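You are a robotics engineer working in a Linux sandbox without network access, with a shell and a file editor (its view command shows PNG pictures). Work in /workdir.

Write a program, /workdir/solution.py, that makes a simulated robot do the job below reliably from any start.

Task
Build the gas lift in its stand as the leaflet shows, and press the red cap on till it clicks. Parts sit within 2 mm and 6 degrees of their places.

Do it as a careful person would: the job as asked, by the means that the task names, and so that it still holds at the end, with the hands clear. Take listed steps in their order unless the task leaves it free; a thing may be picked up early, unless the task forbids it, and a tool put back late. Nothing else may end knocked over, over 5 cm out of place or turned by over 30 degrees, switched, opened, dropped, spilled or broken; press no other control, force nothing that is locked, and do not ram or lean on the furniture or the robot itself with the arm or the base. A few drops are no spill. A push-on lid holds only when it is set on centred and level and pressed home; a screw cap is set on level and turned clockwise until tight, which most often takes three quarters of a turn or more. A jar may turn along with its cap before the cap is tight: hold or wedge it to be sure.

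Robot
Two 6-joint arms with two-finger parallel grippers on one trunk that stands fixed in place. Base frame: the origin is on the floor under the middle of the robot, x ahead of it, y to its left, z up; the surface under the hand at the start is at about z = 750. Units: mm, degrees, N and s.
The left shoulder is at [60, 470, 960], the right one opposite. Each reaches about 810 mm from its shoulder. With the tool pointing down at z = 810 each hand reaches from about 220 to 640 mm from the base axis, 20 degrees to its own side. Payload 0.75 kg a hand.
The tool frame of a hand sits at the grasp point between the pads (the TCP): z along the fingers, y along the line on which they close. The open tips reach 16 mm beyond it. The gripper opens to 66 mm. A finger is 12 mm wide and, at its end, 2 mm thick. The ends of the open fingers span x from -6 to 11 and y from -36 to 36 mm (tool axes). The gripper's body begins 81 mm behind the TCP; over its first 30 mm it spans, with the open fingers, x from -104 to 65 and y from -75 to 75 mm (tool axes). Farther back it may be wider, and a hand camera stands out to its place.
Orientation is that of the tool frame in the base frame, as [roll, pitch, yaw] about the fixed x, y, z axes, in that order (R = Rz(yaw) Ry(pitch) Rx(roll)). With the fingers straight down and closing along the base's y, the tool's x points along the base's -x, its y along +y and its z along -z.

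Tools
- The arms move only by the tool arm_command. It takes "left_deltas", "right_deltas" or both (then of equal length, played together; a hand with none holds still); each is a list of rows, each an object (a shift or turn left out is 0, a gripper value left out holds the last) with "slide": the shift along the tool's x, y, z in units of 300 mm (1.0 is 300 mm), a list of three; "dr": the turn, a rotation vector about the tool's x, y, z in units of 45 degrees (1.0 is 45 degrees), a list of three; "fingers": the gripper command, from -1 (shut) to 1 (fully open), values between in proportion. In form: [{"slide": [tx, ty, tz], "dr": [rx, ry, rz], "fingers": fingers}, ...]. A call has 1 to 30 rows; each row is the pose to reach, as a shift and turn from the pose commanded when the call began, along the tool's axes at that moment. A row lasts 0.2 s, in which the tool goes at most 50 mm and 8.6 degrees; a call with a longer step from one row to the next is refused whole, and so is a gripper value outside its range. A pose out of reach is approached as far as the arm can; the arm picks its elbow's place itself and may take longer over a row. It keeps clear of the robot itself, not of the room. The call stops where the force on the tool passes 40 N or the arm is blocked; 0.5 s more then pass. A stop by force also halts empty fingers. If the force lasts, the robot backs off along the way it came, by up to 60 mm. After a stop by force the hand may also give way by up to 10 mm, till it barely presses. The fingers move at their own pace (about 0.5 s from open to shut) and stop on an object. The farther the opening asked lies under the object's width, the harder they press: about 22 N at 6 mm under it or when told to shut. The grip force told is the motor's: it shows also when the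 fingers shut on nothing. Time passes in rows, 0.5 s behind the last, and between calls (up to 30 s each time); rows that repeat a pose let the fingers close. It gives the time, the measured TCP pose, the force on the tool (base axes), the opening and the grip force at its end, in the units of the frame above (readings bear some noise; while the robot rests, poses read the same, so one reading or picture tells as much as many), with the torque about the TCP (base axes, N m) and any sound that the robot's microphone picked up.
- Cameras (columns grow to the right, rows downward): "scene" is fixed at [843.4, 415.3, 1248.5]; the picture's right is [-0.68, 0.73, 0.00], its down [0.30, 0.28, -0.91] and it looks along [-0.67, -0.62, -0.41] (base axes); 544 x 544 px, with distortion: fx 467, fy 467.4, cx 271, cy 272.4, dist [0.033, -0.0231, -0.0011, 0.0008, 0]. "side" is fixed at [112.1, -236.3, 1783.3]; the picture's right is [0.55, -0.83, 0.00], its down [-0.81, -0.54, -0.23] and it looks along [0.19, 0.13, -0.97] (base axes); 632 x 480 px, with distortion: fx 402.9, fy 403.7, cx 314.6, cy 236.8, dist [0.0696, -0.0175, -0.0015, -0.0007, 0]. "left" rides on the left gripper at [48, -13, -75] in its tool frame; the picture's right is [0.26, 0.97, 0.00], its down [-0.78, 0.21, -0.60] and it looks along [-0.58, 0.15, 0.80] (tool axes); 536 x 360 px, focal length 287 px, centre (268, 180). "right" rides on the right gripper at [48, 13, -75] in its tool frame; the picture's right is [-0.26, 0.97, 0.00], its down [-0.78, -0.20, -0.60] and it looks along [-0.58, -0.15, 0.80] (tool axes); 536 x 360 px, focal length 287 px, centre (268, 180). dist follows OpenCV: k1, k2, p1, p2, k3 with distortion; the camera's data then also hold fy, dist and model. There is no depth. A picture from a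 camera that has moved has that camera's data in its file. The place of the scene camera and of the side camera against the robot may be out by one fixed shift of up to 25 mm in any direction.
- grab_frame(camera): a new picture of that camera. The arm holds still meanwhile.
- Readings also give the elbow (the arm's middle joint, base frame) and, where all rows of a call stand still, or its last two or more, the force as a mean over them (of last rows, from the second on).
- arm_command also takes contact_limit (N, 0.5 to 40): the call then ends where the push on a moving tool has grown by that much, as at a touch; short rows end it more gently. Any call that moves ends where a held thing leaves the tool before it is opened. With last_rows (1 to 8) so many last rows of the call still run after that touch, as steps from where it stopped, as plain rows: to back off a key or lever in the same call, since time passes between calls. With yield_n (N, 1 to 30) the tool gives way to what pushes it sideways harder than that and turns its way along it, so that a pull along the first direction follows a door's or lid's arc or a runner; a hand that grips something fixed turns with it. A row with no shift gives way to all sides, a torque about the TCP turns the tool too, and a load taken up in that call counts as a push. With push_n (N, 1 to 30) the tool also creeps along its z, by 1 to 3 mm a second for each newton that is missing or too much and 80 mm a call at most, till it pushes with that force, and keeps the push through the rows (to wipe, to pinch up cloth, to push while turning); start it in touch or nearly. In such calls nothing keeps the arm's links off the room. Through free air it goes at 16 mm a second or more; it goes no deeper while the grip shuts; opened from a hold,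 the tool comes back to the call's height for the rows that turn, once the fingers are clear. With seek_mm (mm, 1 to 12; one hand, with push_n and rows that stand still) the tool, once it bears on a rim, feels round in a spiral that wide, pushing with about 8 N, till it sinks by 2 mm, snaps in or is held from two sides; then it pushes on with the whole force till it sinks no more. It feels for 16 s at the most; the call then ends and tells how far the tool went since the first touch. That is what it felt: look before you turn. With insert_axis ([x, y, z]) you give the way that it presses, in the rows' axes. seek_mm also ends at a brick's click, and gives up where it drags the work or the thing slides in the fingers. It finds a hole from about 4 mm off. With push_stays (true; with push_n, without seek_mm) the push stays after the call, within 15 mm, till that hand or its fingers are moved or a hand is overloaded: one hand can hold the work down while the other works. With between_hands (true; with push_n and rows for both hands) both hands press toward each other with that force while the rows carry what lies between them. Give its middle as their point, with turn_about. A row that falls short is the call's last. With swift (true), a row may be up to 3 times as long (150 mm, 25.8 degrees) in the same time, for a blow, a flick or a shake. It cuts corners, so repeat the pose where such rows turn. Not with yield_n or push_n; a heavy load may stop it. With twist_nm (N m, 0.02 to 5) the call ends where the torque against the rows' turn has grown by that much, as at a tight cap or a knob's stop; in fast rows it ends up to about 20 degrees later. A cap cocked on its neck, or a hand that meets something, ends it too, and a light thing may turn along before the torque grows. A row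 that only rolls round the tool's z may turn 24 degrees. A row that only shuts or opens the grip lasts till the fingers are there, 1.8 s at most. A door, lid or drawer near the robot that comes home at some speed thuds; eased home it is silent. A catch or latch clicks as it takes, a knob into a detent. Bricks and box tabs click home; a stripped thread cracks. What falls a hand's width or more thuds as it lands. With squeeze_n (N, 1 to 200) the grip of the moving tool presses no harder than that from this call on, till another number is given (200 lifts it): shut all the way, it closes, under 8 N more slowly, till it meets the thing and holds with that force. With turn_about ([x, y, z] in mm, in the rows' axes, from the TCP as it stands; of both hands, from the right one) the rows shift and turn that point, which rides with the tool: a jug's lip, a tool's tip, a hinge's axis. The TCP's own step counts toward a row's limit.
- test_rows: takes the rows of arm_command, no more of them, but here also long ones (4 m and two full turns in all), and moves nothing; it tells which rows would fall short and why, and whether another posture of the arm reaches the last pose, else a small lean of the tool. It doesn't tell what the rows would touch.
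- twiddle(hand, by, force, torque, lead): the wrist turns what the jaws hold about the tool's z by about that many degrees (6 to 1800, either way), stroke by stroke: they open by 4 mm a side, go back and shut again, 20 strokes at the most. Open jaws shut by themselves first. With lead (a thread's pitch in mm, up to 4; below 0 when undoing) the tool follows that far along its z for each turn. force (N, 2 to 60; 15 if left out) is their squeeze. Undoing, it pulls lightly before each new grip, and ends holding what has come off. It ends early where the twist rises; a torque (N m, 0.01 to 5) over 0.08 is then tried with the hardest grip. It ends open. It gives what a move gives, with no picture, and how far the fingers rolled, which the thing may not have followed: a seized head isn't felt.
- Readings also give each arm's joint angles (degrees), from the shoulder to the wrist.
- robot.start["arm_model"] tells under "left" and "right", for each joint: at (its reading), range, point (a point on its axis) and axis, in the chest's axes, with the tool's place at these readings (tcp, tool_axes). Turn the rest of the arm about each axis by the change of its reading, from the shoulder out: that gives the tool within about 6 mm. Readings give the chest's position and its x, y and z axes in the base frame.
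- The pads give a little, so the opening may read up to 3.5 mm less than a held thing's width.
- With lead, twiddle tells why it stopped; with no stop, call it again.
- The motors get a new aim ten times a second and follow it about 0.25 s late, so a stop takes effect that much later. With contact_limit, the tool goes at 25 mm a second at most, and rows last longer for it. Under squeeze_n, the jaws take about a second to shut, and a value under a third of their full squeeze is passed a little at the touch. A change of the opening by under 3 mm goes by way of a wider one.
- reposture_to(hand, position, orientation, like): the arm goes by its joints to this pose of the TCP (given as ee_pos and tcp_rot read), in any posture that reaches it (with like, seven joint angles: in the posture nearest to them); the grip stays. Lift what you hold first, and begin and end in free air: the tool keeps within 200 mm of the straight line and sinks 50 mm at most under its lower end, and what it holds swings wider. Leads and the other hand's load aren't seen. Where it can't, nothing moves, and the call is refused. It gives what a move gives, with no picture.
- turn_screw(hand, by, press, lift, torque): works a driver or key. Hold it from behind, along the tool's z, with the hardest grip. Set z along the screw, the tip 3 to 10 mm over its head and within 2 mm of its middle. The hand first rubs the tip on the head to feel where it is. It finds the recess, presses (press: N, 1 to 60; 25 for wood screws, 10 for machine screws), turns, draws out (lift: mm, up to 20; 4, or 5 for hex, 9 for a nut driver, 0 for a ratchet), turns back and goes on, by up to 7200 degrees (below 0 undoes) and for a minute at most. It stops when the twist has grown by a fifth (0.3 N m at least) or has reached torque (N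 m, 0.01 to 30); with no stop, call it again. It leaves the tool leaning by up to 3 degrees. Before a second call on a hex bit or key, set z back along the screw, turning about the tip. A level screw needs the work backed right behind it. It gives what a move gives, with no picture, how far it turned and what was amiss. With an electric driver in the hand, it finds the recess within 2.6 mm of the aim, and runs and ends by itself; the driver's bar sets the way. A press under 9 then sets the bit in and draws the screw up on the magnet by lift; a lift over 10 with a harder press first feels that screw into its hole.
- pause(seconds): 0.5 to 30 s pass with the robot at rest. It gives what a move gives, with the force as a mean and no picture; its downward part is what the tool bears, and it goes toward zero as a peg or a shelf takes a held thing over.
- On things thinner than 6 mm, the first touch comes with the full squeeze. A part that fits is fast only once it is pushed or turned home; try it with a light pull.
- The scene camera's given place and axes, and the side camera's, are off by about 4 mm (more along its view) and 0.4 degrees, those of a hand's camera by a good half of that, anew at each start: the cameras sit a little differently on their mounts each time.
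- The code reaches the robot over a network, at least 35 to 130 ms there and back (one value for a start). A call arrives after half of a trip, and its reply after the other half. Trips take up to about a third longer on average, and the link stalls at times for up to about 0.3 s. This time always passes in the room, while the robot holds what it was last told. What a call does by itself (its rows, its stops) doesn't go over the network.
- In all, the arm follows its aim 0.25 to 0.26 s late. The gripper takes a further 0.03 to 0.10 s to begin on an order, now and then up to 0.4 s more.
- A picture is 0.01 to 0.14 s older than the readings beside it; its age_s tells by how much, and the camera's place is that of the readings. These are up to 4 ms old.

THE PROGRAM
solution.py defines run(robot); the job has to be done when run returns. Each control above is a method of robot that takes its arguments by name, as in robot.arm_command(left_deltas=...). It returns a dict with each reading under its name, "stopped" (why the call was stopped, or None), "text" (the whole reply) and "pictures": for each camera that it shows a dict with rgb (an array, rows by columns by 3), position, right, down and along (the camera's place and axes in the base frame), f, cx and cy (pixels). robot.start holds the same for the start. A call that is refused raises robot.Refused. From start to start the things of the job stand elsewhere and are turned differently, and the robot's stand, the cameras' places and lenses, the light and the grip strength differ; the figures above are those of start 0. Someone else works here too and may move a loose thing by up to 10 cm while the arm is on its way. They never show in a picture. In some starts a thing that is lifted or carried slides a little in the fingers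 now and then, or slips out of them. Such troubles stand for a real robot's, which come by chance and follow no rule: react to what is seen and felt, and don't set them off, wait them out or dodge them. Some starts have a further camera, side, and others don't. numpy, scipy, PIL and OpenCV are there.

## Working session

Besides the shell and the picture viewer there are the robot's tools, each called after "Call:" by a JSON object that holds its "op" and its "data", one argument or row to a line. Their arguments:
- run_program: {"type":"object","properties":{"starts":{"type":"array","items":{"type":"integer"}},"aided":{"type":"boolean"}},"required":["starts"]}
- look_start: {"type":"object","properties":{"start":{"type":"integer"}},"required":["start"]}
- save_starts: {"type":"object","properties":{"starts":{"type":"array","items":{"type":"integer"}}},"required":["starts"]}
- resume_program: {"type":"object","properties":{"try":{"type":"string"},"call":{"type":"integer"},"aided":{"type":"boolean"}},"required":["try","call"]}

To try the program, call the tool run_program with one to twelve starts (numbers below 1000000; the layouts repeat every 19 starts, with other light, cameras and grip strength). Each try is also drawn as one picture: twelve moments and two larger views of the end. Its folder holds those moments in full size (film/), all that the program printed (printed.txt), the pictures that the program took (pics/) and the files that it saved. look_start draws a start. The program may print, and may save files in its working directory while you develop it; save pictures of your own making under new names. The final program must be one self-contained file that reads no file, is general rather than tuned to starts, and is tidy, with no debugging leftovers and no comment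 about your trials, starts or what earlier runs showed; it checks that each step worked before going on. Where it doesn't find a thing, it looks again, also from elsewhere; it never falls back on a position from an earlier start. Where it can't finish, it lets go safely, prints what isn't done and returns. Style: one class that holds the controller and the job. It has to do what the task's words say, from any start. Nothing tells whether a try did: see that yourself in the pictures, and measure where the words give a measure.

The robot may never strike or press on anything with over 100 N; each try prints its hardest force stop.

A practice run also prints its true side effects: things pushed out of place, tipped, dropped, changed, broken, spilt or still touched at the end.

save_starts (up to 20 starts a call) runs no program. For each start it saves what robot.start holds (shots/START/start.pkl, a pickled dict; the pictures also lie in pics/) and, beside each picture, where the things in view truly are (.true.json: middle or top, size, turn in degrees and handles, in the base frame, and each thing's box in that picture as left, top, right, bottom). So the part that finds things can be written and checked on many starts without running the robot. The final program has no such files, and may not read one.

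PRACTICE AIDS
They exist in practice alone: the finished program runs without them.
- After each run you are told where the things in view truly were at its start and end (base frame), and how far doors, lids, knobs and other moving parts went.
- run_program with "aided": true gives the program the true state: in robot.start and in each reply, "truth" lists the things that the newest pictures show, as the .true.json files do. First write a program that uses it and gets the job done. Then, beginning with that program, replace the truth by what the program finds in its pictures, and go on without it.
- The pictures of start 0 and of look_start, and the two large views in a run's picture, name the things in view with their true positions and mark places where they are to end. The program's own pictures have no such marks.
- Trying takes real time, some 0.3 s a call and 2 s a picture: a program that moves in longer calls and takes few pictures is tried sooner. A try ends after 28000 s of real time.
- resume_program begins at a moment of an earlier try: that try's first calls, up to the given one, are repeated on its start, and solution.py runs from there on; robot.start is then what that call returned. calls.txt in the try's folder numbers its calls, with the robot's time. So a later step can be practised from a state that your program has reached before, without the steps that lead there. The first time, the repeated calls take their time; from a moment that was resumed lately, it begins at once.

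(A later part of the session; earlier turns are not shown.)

```bash
cd /workdir && wc -l src/*.py && cat src/a_head.py src/b_motion.py
```

```text
  373 src/a_head.py
  300 src/b_motion.py
  244 src/c_vision.py
  215 src/d_parts.py
   97 src/e_plan.py
  285 src/f_job.py
 1514 total
"""Build the gas lift in its stand and press the red cap on.

The arms' readings are off by degrees, so each arm is calibrated on the spot: its hand camera
follows the edges of the stand and of the parts board, and a Kalman filter learns the arm's
errors from them. Parts are found by matching their outlines to the pictures, on the table and
again in the fingers. A planner picks hand and grasp, and sets a part down on the way where it
has to be turned upright or passed to the other hand. Units: mm, degrees, N.
"""
import contextlib
import itertools
from types import SimpleNamespace

import cv2
import numpy as np
from scipy.spatial.transform import Rotation

inv, norm = np.linalg.inv, np.linalg.norm

# The robot.
HANDS = ("left", "right")
SIDE = {"left": 1.0, "right": -1.0}
UPPER_ARM, ELBOW_BEND, FOREARM, HAND_LENGTH = 305.85, 11.227, 300.0, 199.7
JOINT_MIN = np.array([-110.0, -60.0, 31.0, -120.0, 18.0, -165.0])
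JOINT_MAX = np.array([110.0, 64.0, 160.0, 120.0, 118.0, 165.0])
JOINT_RESERVE = np.array([9.0, 4.0, 8.0, 20.0, 6.0, 10.0])  # beyond the planned range, for corrections
COMFORT = np.array([10.0, 10.0, 25.0, 40.0, 20.0, 20.0])  # nearer to a limit, a posture is strained
PARKED = np.array([0.0, -15.0, 90.0, 0.0, 95.0, 0.0])
FRICTION = np.array([0.2, 0.6, 0.45, 0.15, 0.15, 0.35])  # degrees a joint trails its command
SAG = np.array([0.0, 0.135, 0.15, 0.4, 0.4, 0.0])  # degrees a joint gives per N m
OPEN, FINGER_ROOM = 66.0, 13.0
FINGERTIP = np.array([3.2, 0.0, 16.2])  # midway between the tips, in the tool frame
# Sections of a finger from its tip back: z, x from, x to, inner and outer y beyond the opening.
FINGER = np.array([[16.26, -1.65, 8.09, 0.0, 2.06], [-44.0, -23.43, 20.16, 6.05, 28.57],
                   [-58.0, -29.0, 32.0, 7.0, 36.0], [-72.0, -30.0, 24.0, 7.0, 40.0]])

# The filter's state: per arm the errors below (with their spread), then the landmarks' places.
ARM_SPREAD = np.concatenate([
    [1.5, 1.5, 1.5, 3.0, 3.0, 3.0], [0.25] * 12, [0.0, 0.06, 0.1, 0.3, 0.3, 0.0],
    [6.0, 6.0, 8.0, 0.8, 0.8, 0.1], [1.0] * 5,
    [1.0, 1.0, 1.0, 0.25, 0.25, 0.25], [2.0, 2.0, 3.0, 0.25, 0.25, 0.25]])
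ZERO, SINE, COSINE, FLEX = slice(0, 6), slice(6, 12), slice(12, 18), slice(18, 24)
FOOT, LENGTHS, LOCAL, MOUNT = slice(24, 30), slice(30, 35), slice(35, 41), slice(41, 47)
STATE = {"left": np.arange(47), "right": np.arange(47, 94),
         "board": np.arange(94, 97), "stand": np.arange(97, 100)}

# The things. Round ones are stacks of (radius, bottom, top); bores are (radius, height, facing).
TABLE, PLATE = 750.0, 762.0
LANDMARKS = {"board": ("wood", (80.0, 135.0)), "stand": ("blue", (65.0, 65.0))}
BOSS_RADIUS, BOSS_BORE, BOSS_HEIGHT = 25.0, 14.35, 30.0
SOCKET = (40.0, 90.0)
PEGS = ((-45.0, 35.0), (-45.0, -30.0), (-45.0, -95.0))
PEG_SEAT = 8.0
TABLE_EDGE = 150.0  # the table reaches at least this far from the middle of the board toward the robot
BOARD_POSTS = ([(*SOCKET, 22.0, 20.0), (40.0, 0.0, 14.0, 11.0), (40.0, -90.0, 4.0, 10.0),
                (-45.0, 100.0, 6.0, 11.0)] + [(*peg, 8.0, 8.0) for peg in PEGS]
               + [(*peg, 4.0, 16.0) for peg in PEGS])  # x, y, radius, height
# hold: height of the grasp and how far the tips reach past it; pitch: the hand's steepest, best
# and steepest lean at the stand; drop: from how high over its seat the part is let slide home.
SHAPES = {
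    "cylinder": dict(colour=None, mass=0.3, hold=(98, 10), pitch=(-40, 0, 10), drop=0, bevel=1.5,
                     squeeze=200, steps=[(14, 0, 110), (6, 110, 150), (4, 150, 177)], bores=[]),
    "buffer": dict(colour="orange", mass=0, hold=(10, 6), pitch=(-50, 10, 50), drop=0, bevel=0.3,
                   squeeze=18, steps=[(13, 0, 16)], bores=[(6.35, 16, 1), (6.35, 0, -1)]),
    "washer": dict(colour="bright", mass=0, hold=(1, 4.5), pitch=(-50, 10, 50), drop=8, bevel=0.25,
                   squeeze=200, steps=[(13, 0, 2)], bores=[(4.45, 2, 1), (4.45, 0, -1)]),
    "cage": dict(colour="bright", mass=0, hold=(2.5, 5.5), pitch=(-50, 10, 50), drop=8, bevel=0.15,
                 squeeze=200, steps=[(13, 0.9, 4.1)], bores=[(4.45, 4.1, 1), (4.45, 0.9, -1)]),
    "tube": dict(colour="dark", mass=0.2, hold=(106, 10), pitch=(-30, -5, 20), drop=0, bevel=0.3,
                 squeeze=200, steps=[(25, 0, 126)], bores=[(4.8, 126, 1), (18, 0, -1)]),
    "cap": dict(colour="red", mass=0, hold=(11, 6), pitch=(-30, 0, 30), drop=5, bevel=0,
                squeeze=16, steps=[(11, 0, 17)], bores=[(4.5, 0, -1)]),
}
ROD_TIP, BALLS, BALL_CIRCLE = 183.0, 8, 9.3
# Where a part is tried when it is held up: mm toward the hand's camera, and sideways.
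FEELING = ((0, 0), (0, 0), (-2.5, 0), (2.5, 0), (0, 2), (0, -2), (-5, 0), (5, 0), (-2.5, 2.5), (2.5, -2.5),
           (-2.5, -2.5), (2.5, 2.5), (-7.5, 0), (7.5, 0))
ATTEMPTS = 10  # for each part
# The leaflet's steps: name, shape and the height of the part's underside over the stand's plate.
LEAFLET = (("gas cylinder", "cylinder", 4.0), ("rubber buffer", "buffer", 114.0),
           ("lower washer", "washer", 154.0), ("ball cage", "cage", 156.0),
           ("upper washer", "washer", 161.0), ("outer tube", "tube", 42.0),
           ("red cap", "cap", 168.0))


def shift(x=0.0, y=0.0, z=0.0):
    """A translation as a 4 x 4 pose; like all pose helpers it also works on arrays."""
    offset = np.stack(np.broadcast_arrays(x, y, z), -1)
    pose = np.broadcast_to(np.eye(4), offset.shape[:-1] + (4, 4)).copy()
    pose[..., :3, 3] = offset
    return pose


def at(point):
    return shift(*np.moveaxis(np.asarray(point, float), -1, 0))


def turn(axis, degrees):
    angle = np.radians(degrees)
    i, j = {"x": (1, 2), "y": (2, 0), "z": (0, 1)}[axis]
    pose = np.broadcast_to(np.eye(4), np.shape(angle) + (4, 4)).copy()
    pose[..., i, i] = pose[..., j, j] = np.cos(angle)
    pose[..., j, i], pose[..., i, j] = np.sin(angle), -np.sin(angle)
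    return pose


def nudge(step):
    """The pose of a shift and a rotation vector, given as six numbers."""
    pose = at(step[..., :3])
    pose[..., :3, :3] = Rotation.from_rotvec(step[..., 3:], degrees=True).as_matrix()
    return pose


def rotation_vector(pose):
    return Rotation.from_matrix(pose[..., :3, :3]).as_rotvec(degrees=True)


def carried(pose, points):
    """Points (rows) of a frame, expressed in that frame's parent."""
    return points @ np.swapaxes(pose[..., :3, :3], -1, -2) + pose[..., None, :3, 3]


def tilt_of(pose):
    return np.degrees(np.arccos(np.clip(pose[..., 2, 2], -1, 1)))


def grid(*ranges):
    """Every combination of the values, as one flat array per range."""
    return [axis.ravel() for axis in np.meshgrid(*ranges, indexing="ij")]


def arm_frames(hand, joints, lengths=np.zeros(5), foot=np.eye(4)):
    """Poses of shoulder, elbow, wrist and tool."""
    q, extra = np.moveaxis(joints, -1, 0), np.moveaxis(lengths, -1, 0)
    shoulder = shift(60, 470 * SIDE[hand], 960) @ foot @ turn("z", q[0])
    elbow = (shoulder @ turn("y", q[1] + ELBOW_BEND) @ shift(z=UPPER_ARM + extra[0])
             @ turn("y", q[2] - ELBOW_BEND - 90))
    wrist = elbow @ shift(FOREARM + extra[1]) @ turn("x", q[3])
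    tool = (wrist @ turn("y", q[4] + 90) @ turn("z", q[5])
            @ shift(extra[2], extra[3], HAND_LENGTH + extra[4]))
    return shoulder, elbow, wrist, tool


def gravity_torques(hand, joints, load=0.0):
    """Rough torque (N m) that the links and a held load (kg) put on each joint."""
    shoulder, elbow, wrist, tool = arm_frames(hand, joints)
    masses = ((elbow, 1.0), (wrist, 0.95), (tool, 0.36 + load))
    torques = np.zeros(np.shape(joints))
    for joint, frame, axis, first in ((1, shoulder, 1, 0), (2, elbow, 1, 1), (3, wrist, 0, 2),
                                      (4, wrist, 1, 2)):
        lever = sum(kg * (body[..., :2, 3] - frame[..., :2, 3]) for body, kg in masses[first:])
        torques[..., joint] = 0.00981 * (lever[..., 0] * frame[..., 1, axis]
                                         - lever[..., 1] * frame[..., 0, axis])
    return torques


def joint_errors(hand, joints, errors, load=0.0):
    angle = np.radians(joints)
    return (errors[..., ZERO] + errors[..., SINE] * np.sin(angle) + errors[..., COSINE]
            * np.cos(angle) + errors[..., FLEX] * gravity_torques(hand, joints, load))


def true_frames(hand, joints, errors, load=0.0):
    """Where the links truly are at these readings, given the arm's errors."""
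    true_joints = joints + joint_errors(hand, joints, errors, load)
    *links, tool = arm_frames(hand, true_joints, errors[..., LENGTHS], nudge(errors[..., FOOT]))
    return (*links, tool @ nudge(errors[..., LOCAL]))


def solve_joints(hand, tool, errors, load=0.0):
    """The readings at which the tool truly has this pose, and whether the arm can take them."""
    extra = errors[LENGTHS]
    upper, fore = UPPER_ARM + extra[0], FOREARM + extra[1]
    wrist = (inv(shift(60, 470 * SIDE[hand], 960) @ nudge(errors[FOOT])) @ tool
             @ inv(at(extra[2:] + (0, 0, HAND_LENGTH)) @ nudge(errors[LOCAL])))
    x, y, z = np.moveaxis(wrist[..., :3, 3], -1, 0)
    span = np.clip(norm(wrist[..., :3, 3], axis=-1), 20, upper + fore - 0.01)
    heading, rise = np.degrees(np.arctan2(y, x)), np.degrees(np.arctan2(z, np.hypot(x, y)))
    lean = 90 - ELBOW_BEND - rise - np.degrees(
        np.arccos((upper ** 2 + span ** 2 - fore ** 2) / (2 * upper * span)))
    dip = np.degrees(np.arccos((fore ** 2 + span ** 2 - upper ** 2) / (2 * fore * span))) - rise
    rest = turn("y", -dip) @ turn("z", -heading) @ wrist @ turn("y", -90)
    true_joints = np.stack([
        heading, lean, dip + 90 - lean,
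        np.degrees(np.arctan2(rest[..., 1, 0], -rest[..., 2, 0])),
        np.degrees(np.arccos(np.clip(rest[..., 0, 0], -1, 1))),
        np.degrees(np.arctan2(rest[..., 0, 1], rest[..., 0, 2]))], -1)
    joints = true_joints - joint_errors(hand, true_joints - errors[ZERO], errors, load)
    return joints, np.all((joints > JOINT_MIN) & (joints < JOINT_MAX), -1)


def within_reserve(joints):
    return np.all((joints > JOINT_MIN - JOINT_RESERVE) & (joints < JOINT_MAX + JOINT_RESERVE))


def joint_line(hand, start, end, millimetres, degrees):
    """Postures on a line up to end, so close that the tool's steps stay within the limits."""
    for count in itertools.count(2):
        path = np.linspace(start, end, count)
        tools = arm_frames(hand, path)[3]
        steps = inv(tools[:-1]) @ tools[1:]
        if (norm(steps[:, :3, 3], axis=1).max() < millimetres and np.abs(path[1] - start).max() < 14
                and norm(rotation_vector(steps), axis=1).max() < degrees):
            return list(path[1:])


def camera_mount(hand, errors):
    """Pose of a hand's camera (x right, y down, z along) in its tool frame."""
    right = np.array([0.2562 * SIDE[hand], 0.9666, 0.0])
    along = np.array([-0.5767, 0.15286 * SIDE[hand], 0.80253])
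    mount = shift(48.0, -12.7 * SIDE[hand], -75.0)
    mount[:3, :3] = np.column_stack([right, np.cross(along, right), along])
    return mount @ nudge(errors[..., MOUNT])


def box(pose, half_sizes, name="room"):
    return SimpleNamespace(inverse=inv(pose), half=np.array(half_sizes, float), name=name)


def drum(pose, radius, bottom, top, name):
    return box(pose @ shift(z=(bottom + top) / 2), (radius, (top - bottom) / 2), name)


def distance_to(solids, points):
    """Distance from each point to the nearest box or drum; negative inside."""
    flat = points.reshape(-1, 3).T
    nearest = np.full(flat.shape[1], np.inf)
    for solid in solids:
        local = solid.inverse[:3, :3] @ flat + solid.inverse[:3, 3:]
        if len(solid.half) == 2:
            local = np.stack([np.sqrt(local[0] ** 2 + local[1] ** 2), local[2]])
        beyond = np.abs(local) - solid.half[:, None]
        outside = np.sqrt((np.maximum(beyond, 0) ** 2).sum(0))
        nearest = np.minimum(nearest, outside + np.minimum(beyond.max(0), 0))
    return nearest.reshape(points.shape[:-1])


def hidden_by(solids, eye, points):
    """Whether the line from the eye to each point runs through a box or drum, not just along its skin."""
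    hidden = np.zeros(len(points), bool)
    for solid in solids:
        start, half = carried(solid.inverse, eye[None]), solid.half - 0.4
        ray = carried(solid.inverse, points) - start + 1e-9
        middle, leeway = -start / ray, half[[0, -2, -1]] / np.abs(ray)
        if len(half) == 2:
            length = norm(ray[:, :2], axis=1, keepdims=True)
            middle[:, :2] = -ray[:, :2] @ start[:, :2].T / length ** 2
            inside = half[0] ** 2 - ((start + middle * ray)[:, :2] ** 2).sum(1, keepdims=True)
            leeway[:, :2] = np.sqrt(np.maximum(inside, 0)) / length
        hidden |= (middle - leeway).max(1, initial=0) < (middle + leeway).min(1, initial=0.99)
    return hidden


def finger_corners(sections, opening, side):
    return np.array([(x, side * (opening / 2 + y), z)
                     for z, *rest in sections for x in rest[:2] for y in rest[2:]])


def hand_balls(hand, opening):
    """Balls (x, y, z, radius) that fill out the fingers, the gripper, its camera and the wrist."""
    balls = [(x, y, -96, 21) for x in (-12, 12) for y in (-58, -29, 0, 29, 58)]
    balls += [(55, -13 * SIDE[hand], -84, 16), (-60, 0, -135, 28), (-90, 0, -122, 28),
              (0, 0, -135, 40), (0, 0, -170, 40)]
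    for z in (15, 8, 0, -10, -22, -36, -52, -68):
        back, front, inner, outer = (np.interp(-z, -FINGER[:, 0], row) for row in FINGER.T[1:])
        radius = (outer - inner) / 2
        balls += [(x, side * (opening / 2 + inner + radius), z, radius) for side in (-1, 1)
                  for x in np.linspace(back + 0.7 * radius, front - 0.7 * radius, 3)]
    return np.array(balls)


def part_balls(part):
    """Balls that fill out a part: along its axis where it is long, round its ends elsewhere."""
    balls = []
    for radius, bottom, top in part.steps:
        balls += [(0, 0, z, radius) for z in np.arange(bottom + radius, top - radius, 12)]
        balls += [((radius - 1) * np.cos(angle), (radius - 1) * np.sin(angle), z, 1)
                  for angle in np.arange(8) * np.pi / 4 for z in {bottom + 1, top - 1}]
    return np.array(balls)


def colour_masks(rgb):
    red, green, blue = cv2.split(cv2.GaussianBlur(rgb, (0, 0), 1.0) + 4)
    high, low = np.maximum.reduce([red, green, blue]), np.minimum.reduce([red, green, blue])
    warmth = (green - blue) / np.maximum(red - blue, 1)
    vivid = (red > 40) & (blue < 0.6 * red) & (green < 0.7 * red)
    burnt_out = (red > 245) & (blue < 0.85 * red)
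    reddish = (red > 25) & (blue < 0.85 * red) & (warmth < 0.42) & (warmth > -0.25)
    surely_red = reddish & (vivid & (warmth < 0.17) | burnt_out & (warmth < 0.26) & (blue > 130))
    return {"blue": (blue > np.minimum(1.2 * red + 8, red + 25)) & (green > red + 5),
            "wood": (red > 1.12 * blue + 12) & (red > 70) & (warmth > 0.45) & (warmth < 1.2) & ~vivid,
< truncated lines 299-406 >
....lean, self.trim = ({hand: np.zeros(6) for hand in HANDS} for _ in range(2))

    # ---------------------------------------------------------------- readings and motion

    def read(self, reply):
        self.reply = reply
        self.clicked |= any(sound in str(reply.get("heard")) for sound in ("click", "snap"))
        for hand in HANDS:
            roll, pitch, yaw = reply[hand + "_tcp_rot"]
            tool = at(reply[hand + "_ee_pos"]) @ turn("z", yaw) @ turn("y", pitch) @ turn("x", roll)
            self.joints[hand] = solve_joints(hand, tool, 0 * ARM_SPREAD)[0]

    def opening(self, hand):
        return self.reply[hand + "_gripper_width"]

    def bearing(self, hand):
        """The upward force on a hand."""
        return self.reply.get(hand + "_mean force", self.reply[hand + "_force"])[2]

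    def held(self, hand):
        return next((part for part in self.parts if part.carrier == hand), None)

    def load(self, hand):
        return self.held(hand).mass if self.held(hand) else 0.0

    def tool(self, hand):
        """Where the tool truly is."""
        return true_frames(hand, self.joints[hand], self.errors(hand), self.load(hand))[3]

    def reach(self, hand, tool):
        return solve_joints(hand, tool, self.errors(hand), self.load(hand))

    def drive(self, hand, commands, opening=None, **options):
        """Send joint commands as rows; gives the reason if the robot stopped on the way."""
        path = [self.command[hand]]
        for command in commands:
            path += joint_line(hand, path[-1], command, 48, 8.5)
        grip = {} if opening is None else {"fingers": 2 * min(opening, OPEN) / OPEN - 1}
        for first in range(1, len(path), 30):
            piece = np.array(path[first:first + 30])
            steps = inv(arm_frames(hand, self.command[hand])[3]) @ arm_frames(hand, piece)[3]
            rows = [{"slide": (step[:3, 3] / 300).tolist(),
                     "dr": (rotation_vector(step) / 45).tolist(), **grip} for step in steps]
            self.read(self.robot.arm_command(**{hand + "_deltas": rows}, **options))
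            self.command[hand] = piece[-1]
            if self.reply["stopped"] or "push_n" in options:
                self.command[hand] = self.wanted[hand] = self.joints[hand]
                self.adrift.add(hand)
                break
        part = self.held(hand)
        if part and self.opening(hand) < 2 * part.steps[-1][0] - 5:
            part.carrier = None
            raise Trouble(f"the {part.name} slipped out of the fingers")
        return self.reply["stopped"]

    def stay(self, hand, opening=None, rows=3, **options):
        return self.drive(hand, [self.command[hand]] * rows, opening, **options)

    def anchor_command(self, hand):
        """In free air, make the robot's commanded pose the one that rows are reckoned from."""
        tool = arm_frames(hand, self.command[hand])[3]
        angles = Rotation.from_matrix(tool[:3, :3]).as_euler("xyz", degrees=True)
        try:
            self.read(self.robot.reposture_to(hand=hand, position=tool[:3, 3].tolist(),
                                              orientation=angles.tolist(),
                                              like=list(self.reply[hand + "_joint angles"])))
            self.adrift.discard(hand)
        except self.robot.Refused:
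            pass

    def follow(self, hand, path, opening=None, push=0.0, **options):
        """Take the joints along a path, allowing for their sag and friction; push (N) is downward."""
        commands = []
        for joints in [*path, path[-1]]:
            self.lean[hand] = np.clip(self.lean[hand] + (joints - self.wanted[hand]) / 0.15, -1, 1)
            self.wanted[hand] = joints
            commands.append(joints + self.trim[hand] + FRICTION * self.lean[hand]
                            - SAG * gravity_torques(hand, joints, self.load(hand) - push / 9.81))
        return self.drive(hand, commands, opening, **options)

    def tool_line(self, hand, start, end, pace):
        """Joint angles that take the tool straight from one pose to another."""
        step = np.concatenate([(end - start)[:3, 3], rotation_vector(end @ inv(start))])
        shares = np.linspace(0, 1, int(norm(step) / pace) + 2)[1:, None]
        centre = at(start[:3, 3])
        path, _ = self.reach(hand, centre @ nudge(shares * step) @ inv(centre) @ start)
        if not within_reserve(path):
            raise Trouble(f"the {hand} arm can't reach far enough")
        return list(path)

    def aim(self, hand):
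        """Where the tool was last meant to be."""
        return true_frames(hand, self.wanted[hand], self.errors(hand), self.load(hand))[3]

    def steer(self, hand, tool, pace=10, opening=None, **options):
        return self.follow(hand, self.tool_line(hand, self.aim(hand), tool, pace), opening, **options)

    def settle(self, hand, tool, tolerance):
        """Come down to a pose again and again till the tool is there; False if something is in the way."""
        above = at(12 * self.way_out(tool)) @ tool
        for gain in (0.9, 0.6, 0.5, 0.4, 0.4, 0):
            down = np.array(self.tool_line(hand, above, tool, 3))
            swing = np.where(down[0] - down[-1] > -0.1, 0.4, -0.4) * (np.abs(down[0] - down[-1]) < 0.4)
            down += np.linspace(1, 0, len(down))[:, None] * swing
            there = self.tool_line(hand, self.aim(hand), above, 15)
            stopped = self.follow(hand, [*there, down[0], *down])
            off = (self.tool(hand) - tool)[:3, 3]
            if stopped or self.bearing(hand) > 9 and off[2] > 1.5:
                return False
            if norm(off * (1, 1, 0.4)) < tolerance:
                break
            self.trim[hand] = np.clip(self.trim[hand] + gain * (self.wanted[hand] - self.joints[hand]), -2, 2)
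        return True

    def sink(self, hand, tool, start, end):
        """Lower the hand over a pose in short steps; gives the height where it is held up, if it is."""
        forces = [self.bearing(hand)]
        for height in np.linspace(start, end, int((start - end) / 4) + 2)[1:]:
            stopped = self.steer(hand, at(height * self.way_out(tool)) @ tool, 4)
            forces.append(self.bearing(hand))
            reached = (self.tool(hand) - tool)[:3, 3] @ self.way_out(tool)
            if stopped or forces[-1] - np.median(forces[-7:-1]) > 3 or reached - height > 7:
                return reached
        return None

    def ease(self, hand):
        """Take the push off a hand that bears on something."""
        lag = (self.tool(hand) - self.aim(hand))[2, 3]
        self.steer(hand, shift(z=np.clip(lag, 0, self.bearing(hand))) @ self.aim(hand))

    def withdraw(self, hand, distance):
        """Draw the hand up out of its work, as far as the arm allows."""
        aim = self.aim(hand)
        lifts = np.linspace(0, distance, int(distance / 10) + 2)[:, None] * self.way_out(aim)
        path = self.reach(hand, at(lifts) @ aim)[0]
        self.follow(hand, [path[0], *itertools.takewhile(within_reserve, path[1:])])

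    def travel(self, hand, goal, opening=None):
        """Go through free air to these joint angles."""
        stops, path = self.route(hand, self.joints[hand], goal, opening), []
        for start, end in zip(stops, stops[1:]):
            leg = joint_line(hand, start, end, *((25, 6) if self.held(hand) else (40, 8)))
            path += [(start + leg[0]) / 2, *leg[:-1], ([start, *leg][-2] + 2 * end) / 3, end]
        self.trim[hand] = np.zeros(6)
        if self.follow(hand, path, opening):
            raise Trouble(f"the {hand} arm was stopped on its way: {self.reply['stopped']}")
        if hand in self.adrift or np.abs(self.joints[hand] - goal).max() > 3:
            self.anchor_command(hand)

    def park(self, hand):
        if np.abs(self.joints[hand] - PARKED).max() > 5:
            self.travel(hand, PARKED)

    # ---------------------------------------------------------------- the room and ways through it

    def pose_of(self, part):
        return self.frame_of(part.carrier) @ part.local

    def frame_of(self, carrier):
        if carrier in HANDS:
            return self.tool(carrier)
        return self.landmark(carrier) if carrier in LANDMARKS else np.eye(4)

    def carrier_at(self, pose):
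        """The plate that a part at this pose rests on, or else the table."""
        under = [name for name in self.found
                 if np.all(np.abs((inv(self.landmark(name)) @ pose)[:2, 3]) < LANDMARKS[name][1])]
        return under[0] if under else "table"

    def note(self, part, pose, carrier=None):
        part.carrier = carrier or self.carrier_at(pose)
        part.local = inv(self.frame_of(part.carrier)) @ pose

    def is_vacant(self, pose):
        return all(norm((self.pose_of(part) - pose)[:3, 3]) > 29
                   for part in self.parts if part.carrier not in (None, *HANDS))

    def solids(self, held=False, without=()):
        """Boxes and drums for everything that is, or may be, in the way."""
        solids = [box(shift(400, 0, TABLE - 50), (900, 900, 50), "table"),
                  box(shift(0, 0, TABLE), (172, 900, 82), "platform"), drum(shift(0, 0, 0), 60, 0, 2000, "room")]
        solids += [drum(shift(60, 470 * side), 90, 0, 990, "room") for side in (-1, 1)]
        if "board" in self.found:
            board = self.landmark("board")
            solids.append(box(board @ shift(z=-6), (*LANDMARKS["board"][1], 6), "board"))
            solids += [drum(board @ shift(x, y), radius, 0, top, "post")
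                       for x, y, radius, top in BOARD_POSTS]
        if self.bench is not None:  # behind the parts: the seat, the leaflet on it, the mechanism
            solids += [box(self.bench @ shift(416, 220, 0), (300, 260, 70)),
                       box(self.bench @ shift(205, 175, 70) @ turn("y", 30) @ shift(100, 0, 155), (100, 240, 160)),
                       box(self.bench @ shift(570, -300, 0), (300, 300, 500))]
        elif not held:
            solids.append(box(shift(860, 0, TABLE), (300, 900, 360)))
        if "stand" in self.found:
            stand = self.landmark("stand")
            solids += [box(stand @ shift(z=-6), (*LANDMARKS["stand"][1], 6), "stand"),
                       drum(stand, BOSS_RADIUS, 0, BOSS_HEIGHT, "boss")]
        for part in self.parts:
            if part.carrier and (held or part.carrier not in HANDS):
                solids += [drum(self.pose_of(part), *step, part.name) for step in part.steps]
        unseen = len(self.found) < 2 or any(part.height > 100 and not part.carrier for part in self.parts)
        if unseen and not held:
            solids.append(box(shift(0, 0, 0), (2000, 2000, TABLE + 200)))
        return [solid for solid in solids if solid.name not in without]

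    def clearance(self, hand, joints, solids, opening=OPEN, part=None):
        """Least distance of forearm, hand and a held part from the solids, for each posture."""
        _, elbow, wrist, tool = true_frames(hand, joints, self.errors(hand))
        balls = hand_balls(hand, opening)
        shares = np.linspace(0, 1, 6)[:, None]
        centres = [carried(tool, balls[:, :3]),
                   elbow[..., None, :3, 3] * shares + wrist[..., None, :3, 3] * (1 - shares)]
        radii = [balls[:, 3], np.full(6, 40)]
        if part:
            balls = part_balls(part)
            centres.append(carried(tool @ part.local, balls[:, :3]))
            radii.append(balls[:, 3])
        return (distance_to(solids, np.concatenate(centres, -2)) - np.concatenate(radii)).min(-1)

    def route(self, hand, start, goal, opening):
        """Postures from start to goal between which the arm can swing without a touch."""
        solids, burden = self.solids(), (opening or self.opening(hand), self.held(hand))
        ends = np.array([start, goal])
        room = self.clearance(hand, ends, solids, *burden)
        tools = true_frames(hand, ends, self.errors(hand))[3]

        def is_free(one, other):
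            path = np.linspace(one, other, int(np.abs(other - one) @ (0.7, 0.7, 0.5, 0.25, 0.25, 0.1)) + 2)
            places = true_frames(hand, path, self.errors(hand))[3][:, None, :3, 3]
            needed = (room - 1.5 + 0.15 * norm(places - tools[:, :3, 3], axis=-1)).min(1)
            return np.all(self.clearance(hand, path, solids, *burden) > np.minimum(needed, 25))

        if is_free(start, goal):
            return [start, goal]
        for attempt in range(150):
            spread = min(3.0 * attempt, 90)
            offsets = self.random.uniform((-spread, -spread, 20), (spread / 2, spread, 60 + 2.5 * spread), (2, 3))
            vias, valid = self.reach(hand, at(offsets) @ tools)
            vias[~valid] = ends[~valid] - self.random.uniform(0, 30, (1, 1)) * (0, 1, 0, 0, 0, 0)
            stops = [start, *vias, goal]
            if attempt % 3 == 2:
                stops.insert(2, np.where((1, 0, 0, 1, 1, 1), vias.mean(0), PARKED))
            if all(is_free(*leg) for leg in zip(stops, stops[1:])):
                return stops
        raise Trouble(f"there is no free way for the {hand} arm")

    def viewpoints(self, hand, target, distance):
        """Postures in free air from which the hand's camera sees a point from about that far."""
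        heading, tilt, roll, far = self.random.uniform(
            (-180, 0, -180, 0.85 * distance), (180, 60, 180, 1.25 * distance), (1500, 4)).T
        tools = turn("z", heading) @ turn("y", 180 - tilt) @ turn("z", roll)
        mount = camera_mount(hand, self.errors(hand))
        sight = (tools @ mount)[:, :3, :3] @ (0, -0.15, 0.99)
        eyes = target - far[:, None] * sight
        tools[:, :3, 3] = eyes - tools[:, :3, :3] @ mount[:3, 3]
        joints, valid = self.reach(hand, tools)
        valid &= (sight[:, 2] < -0.55) & (joints[:, 4] > 25) & (np.abs(joints[:, 3]) < 70)
        joints, eyes = joints[valid], eyes[valid]
        rays = target + np.linspace(35 / distance, 1, 20)[:, None, None] * (eyes - target)
        good = ((self.clearance(hand, joints, self.solids()) > 30)
                & (distance_to(self.solids(held=True), rays).min(0) > 5))
        return joints[good], eyes[good]

    def look_at(self, hand, target, distance, side=(0, 0, 0)):
        """Picture a point from a posture unlike the hand's last ones, if possible from one side."""
        joints, eyes = self.viewpoints(hand, np.array(target, float), distance)
        if not len(joints):
            return None
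        earlier = [view.joints for view in self.views if view.hand == hand][-8:] + [self.joints[hand]]
        apart = norm((joints[:, None] - earlier) * (2, 2, 2, 1, 1, 0.7), axis=-1)
        facing = (eyes - target) @ side / norm(eyes - target, axis=1)
        merit = np.minimum(apart.min(1), 80) - 0.3 * apart[:, -1] + 400 * facing
        self.park(HANDS[hand == "left"])
        self.travel(hand, joints[merit.argmax()], None if self.held(hand) else OPEN)
        return self.look(hand)
```

```bash
cd /workdir && cat src/e_plan.py
```

```text
    # ---------------------------------------------------------------- choosing hand and grasp

    @staticmethod
    def seat_of(part):
        """A part's berth on the stand; entry is how far above it the part first meets boss or rod."""
        top = BOSS_HEIGHT if part.kind == "cylinder" else ROD_TIP
        return SimpleNamespace(carrier="stand", local=shift(z=part.seat), entry=top - part.seat,
                               drop=part.drop, final=True)

    @staticmethod
    def headroom(part):
        """How far the fingers rise from their hold on a part to be clear of it."""
        height, depth = part.hold
        return max(part.height - height + depth + 25, 50)

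    @staticmethod
    def lies_flat(part):
        """Whether a thin part lies right on the table or a plate, with no room for the tips below it."""
        return (part.height < 10 and part.carrier not in HANDS
                and part.local[2, 3] < (TABLE if part.carrier == "table" else 0) + 3)

    @staticmethod
    def way_out(tools):
        """The steepest direction in which open fingers can leave what is between them."""
        closing = tools[..., :3, 1]
        way = (0, 0, 1) - closing[..., 2:] * closing
        return way / np.maximum(norm(way, axis=-1, keepdims=True), 0.1)

    def awkwardness(self, hand, part, tools, rise, opening=None):
        """A cost for each pose of the tool at a part and up to rise above it; inf if it can't be."""
        lifts = np.array([0, 0.3, 1])[:, None, None] * rise * self.way_out(tools)
        joints, valid = self.reach(hand, at(lifts) @ tools)
        usable = np.flatnonzero(valid.all(0) & (tools[:, 2, 2] < -0.48) & (np.abs(tools[:, 2, 1]) < 0.65))
        joints, opening = joints[:, usable], opening or 2 * part.radius + FINGER_ROOM
        floor = ["table", "post", *LANDMARKS]
        below = self.clearance(hand, joints[0], [s for s in self.solids() if s.name in floor], opening)
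        around = self.clearance(hand, joints, self.solids(without=[part.name, *floor]), opening).min(0)
        strain = np.maximum(COMFORT - np.minimum(joints - JOINT_MIN, JOINT_MAX - joints), 0) / COMFORT
        cost = (2 * (strain ** 2).sum(-1).max(0) + 3 * np.maximum(1 - around / 25, 0) ** 2
                + (np.abs(joints[0, :, 5]) / 300) ** 2 + 4 * tools[usable, 2, 1] ** 2
                + ((180 - tilt_of(tools[usable])) / 40) ** 2)
        costs = np.full(len(tools), np.inf)
        costs[usable] = np.where((below > 1) & (around > 2.5), cost, np.inf)
        return costs

    def rest_places(self, part, tilt):
        """Berths in which a part can be set down, upright or lying: free pegs, or clear spots."""
        if part.height < 10:
            pegs = [SimpleNamespace(carrier="board", local=shift(*peg, PEG_SEAT), entry=8, drop=0, final=False)
                    for peg in PEGS]
            return [peg for peg in pegs if self.is_vacant(self.pose_of(peg))]
        others = self.solids(without=[part.name, "table", "board"])
        size = max(part.radius, part.height / 2) if tilt else part.radius
        nearest = self.bench[0, 3] - TABLE_EDGE + size
        x, y, heading = np.random.default_rng(0).uniform((nearest, -250, 0), (520, 250, 360), (900, 3)).T
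        spots = np.column_stack([x, y, np.full(len(x), PLATE + 3)])
        on_board = carried(inv(self.landmark("board")), spots)[:, :2]
        level = np.abs((np.abs(on_board) - LANDMARKS["board"][1]).max(1)) > size + 5
        good = np.flatnonzero(level & (distance_to(others, spots) > size + 8))[:40]
        return [SimpleNamespace(carrier="table", local=pose, entry=0, drop=0, final=False)
                for pose in self.resting(part, x[good], y[good], heading[good], tilt)]

    def plan(self, part, to_seat=True):
        """The best hand and grasp for a part, and its next berth: its seat, or a rest on the way."""
        pitches, spins = np.arange(-150, 151, 10), turn("z", np.arange(0, 360, 7.5))
        height, depth = (part.height / 2,) * 2 if self.lies_flat(part) else part.hold
        height = np.interp(np.abs(pitches), (50, 80, 100, 130), (height, *[part.height / 2] * 2, part.height - height))
        grasps = spins @ (shift(z=height) @ turn("y", 180 + pitches) @ at((0, 0, depth) - FINGERTIP))[:, None]

        def costs_at(pose, rise, every):
            tools = pose @ grasps[:, ::every].reshape(-1, 4, 4)
            return np.reshape([self.awkwardness(hand, part, tools, rise) for hand in HANDS], (2, len(pitches), -1))

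        if part.carrier in HANDS:
            held = np.abs(pitches - np.degrees(np.arctan2(part.local[0, 2], -part.local[2, 2]))).argmin()
            grasps[held] = spins @ inv(part.local)
            here = np.full((2, len(pitches), 1), np.inf)
            here[HANDS.index(part.carrier), held] = 0
        else:
            here = costs_at(shift(z=2.3 * self.lies_flat(part)) @ self.pose_of(part), self.headroom(part), 1)
        berth = self.seat_of(part)
        rise = max(berth.entry + 25 - berth.drop, self.headroom(part) - 15)
        stand = costs_at(shift(z=berth.drop) @ self.pose_of(berth), rise, 2).min(2)
        least, ideal, most = part.pitch
        stand += np.where((pitches < least) | (pitches > most), np.inf, ((pitches - ideal) / 22) ** 2)
        best = here + np.where(to_seat, stand[..., None], np.inf)
        for tilt, extra, onward in ((0, 4, stand), (90, 20, np.where(np.abs(pitches) <= 40, 0, np.inf))):
            for rest in self.rest_places(part, tilt) if best.min() > extra + 1 else []:
                there = costs_at(self.pose_of(rest), self.headroom(part), 3).min(2)
                total = here + there[..., None] + min((there + onward).min(), 20) + extra
                if total.min() < best.min():
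                    best, berth = total, rest
        if np.isinf(best.min()):
            raise Trouble(f"neither hand can deal with the {part.name}")
        hand, *grasp = np.unravel_index(best.argmin(), best.shape)
        return HANDS[hand], grasps[tuple(grasp)], berth
```

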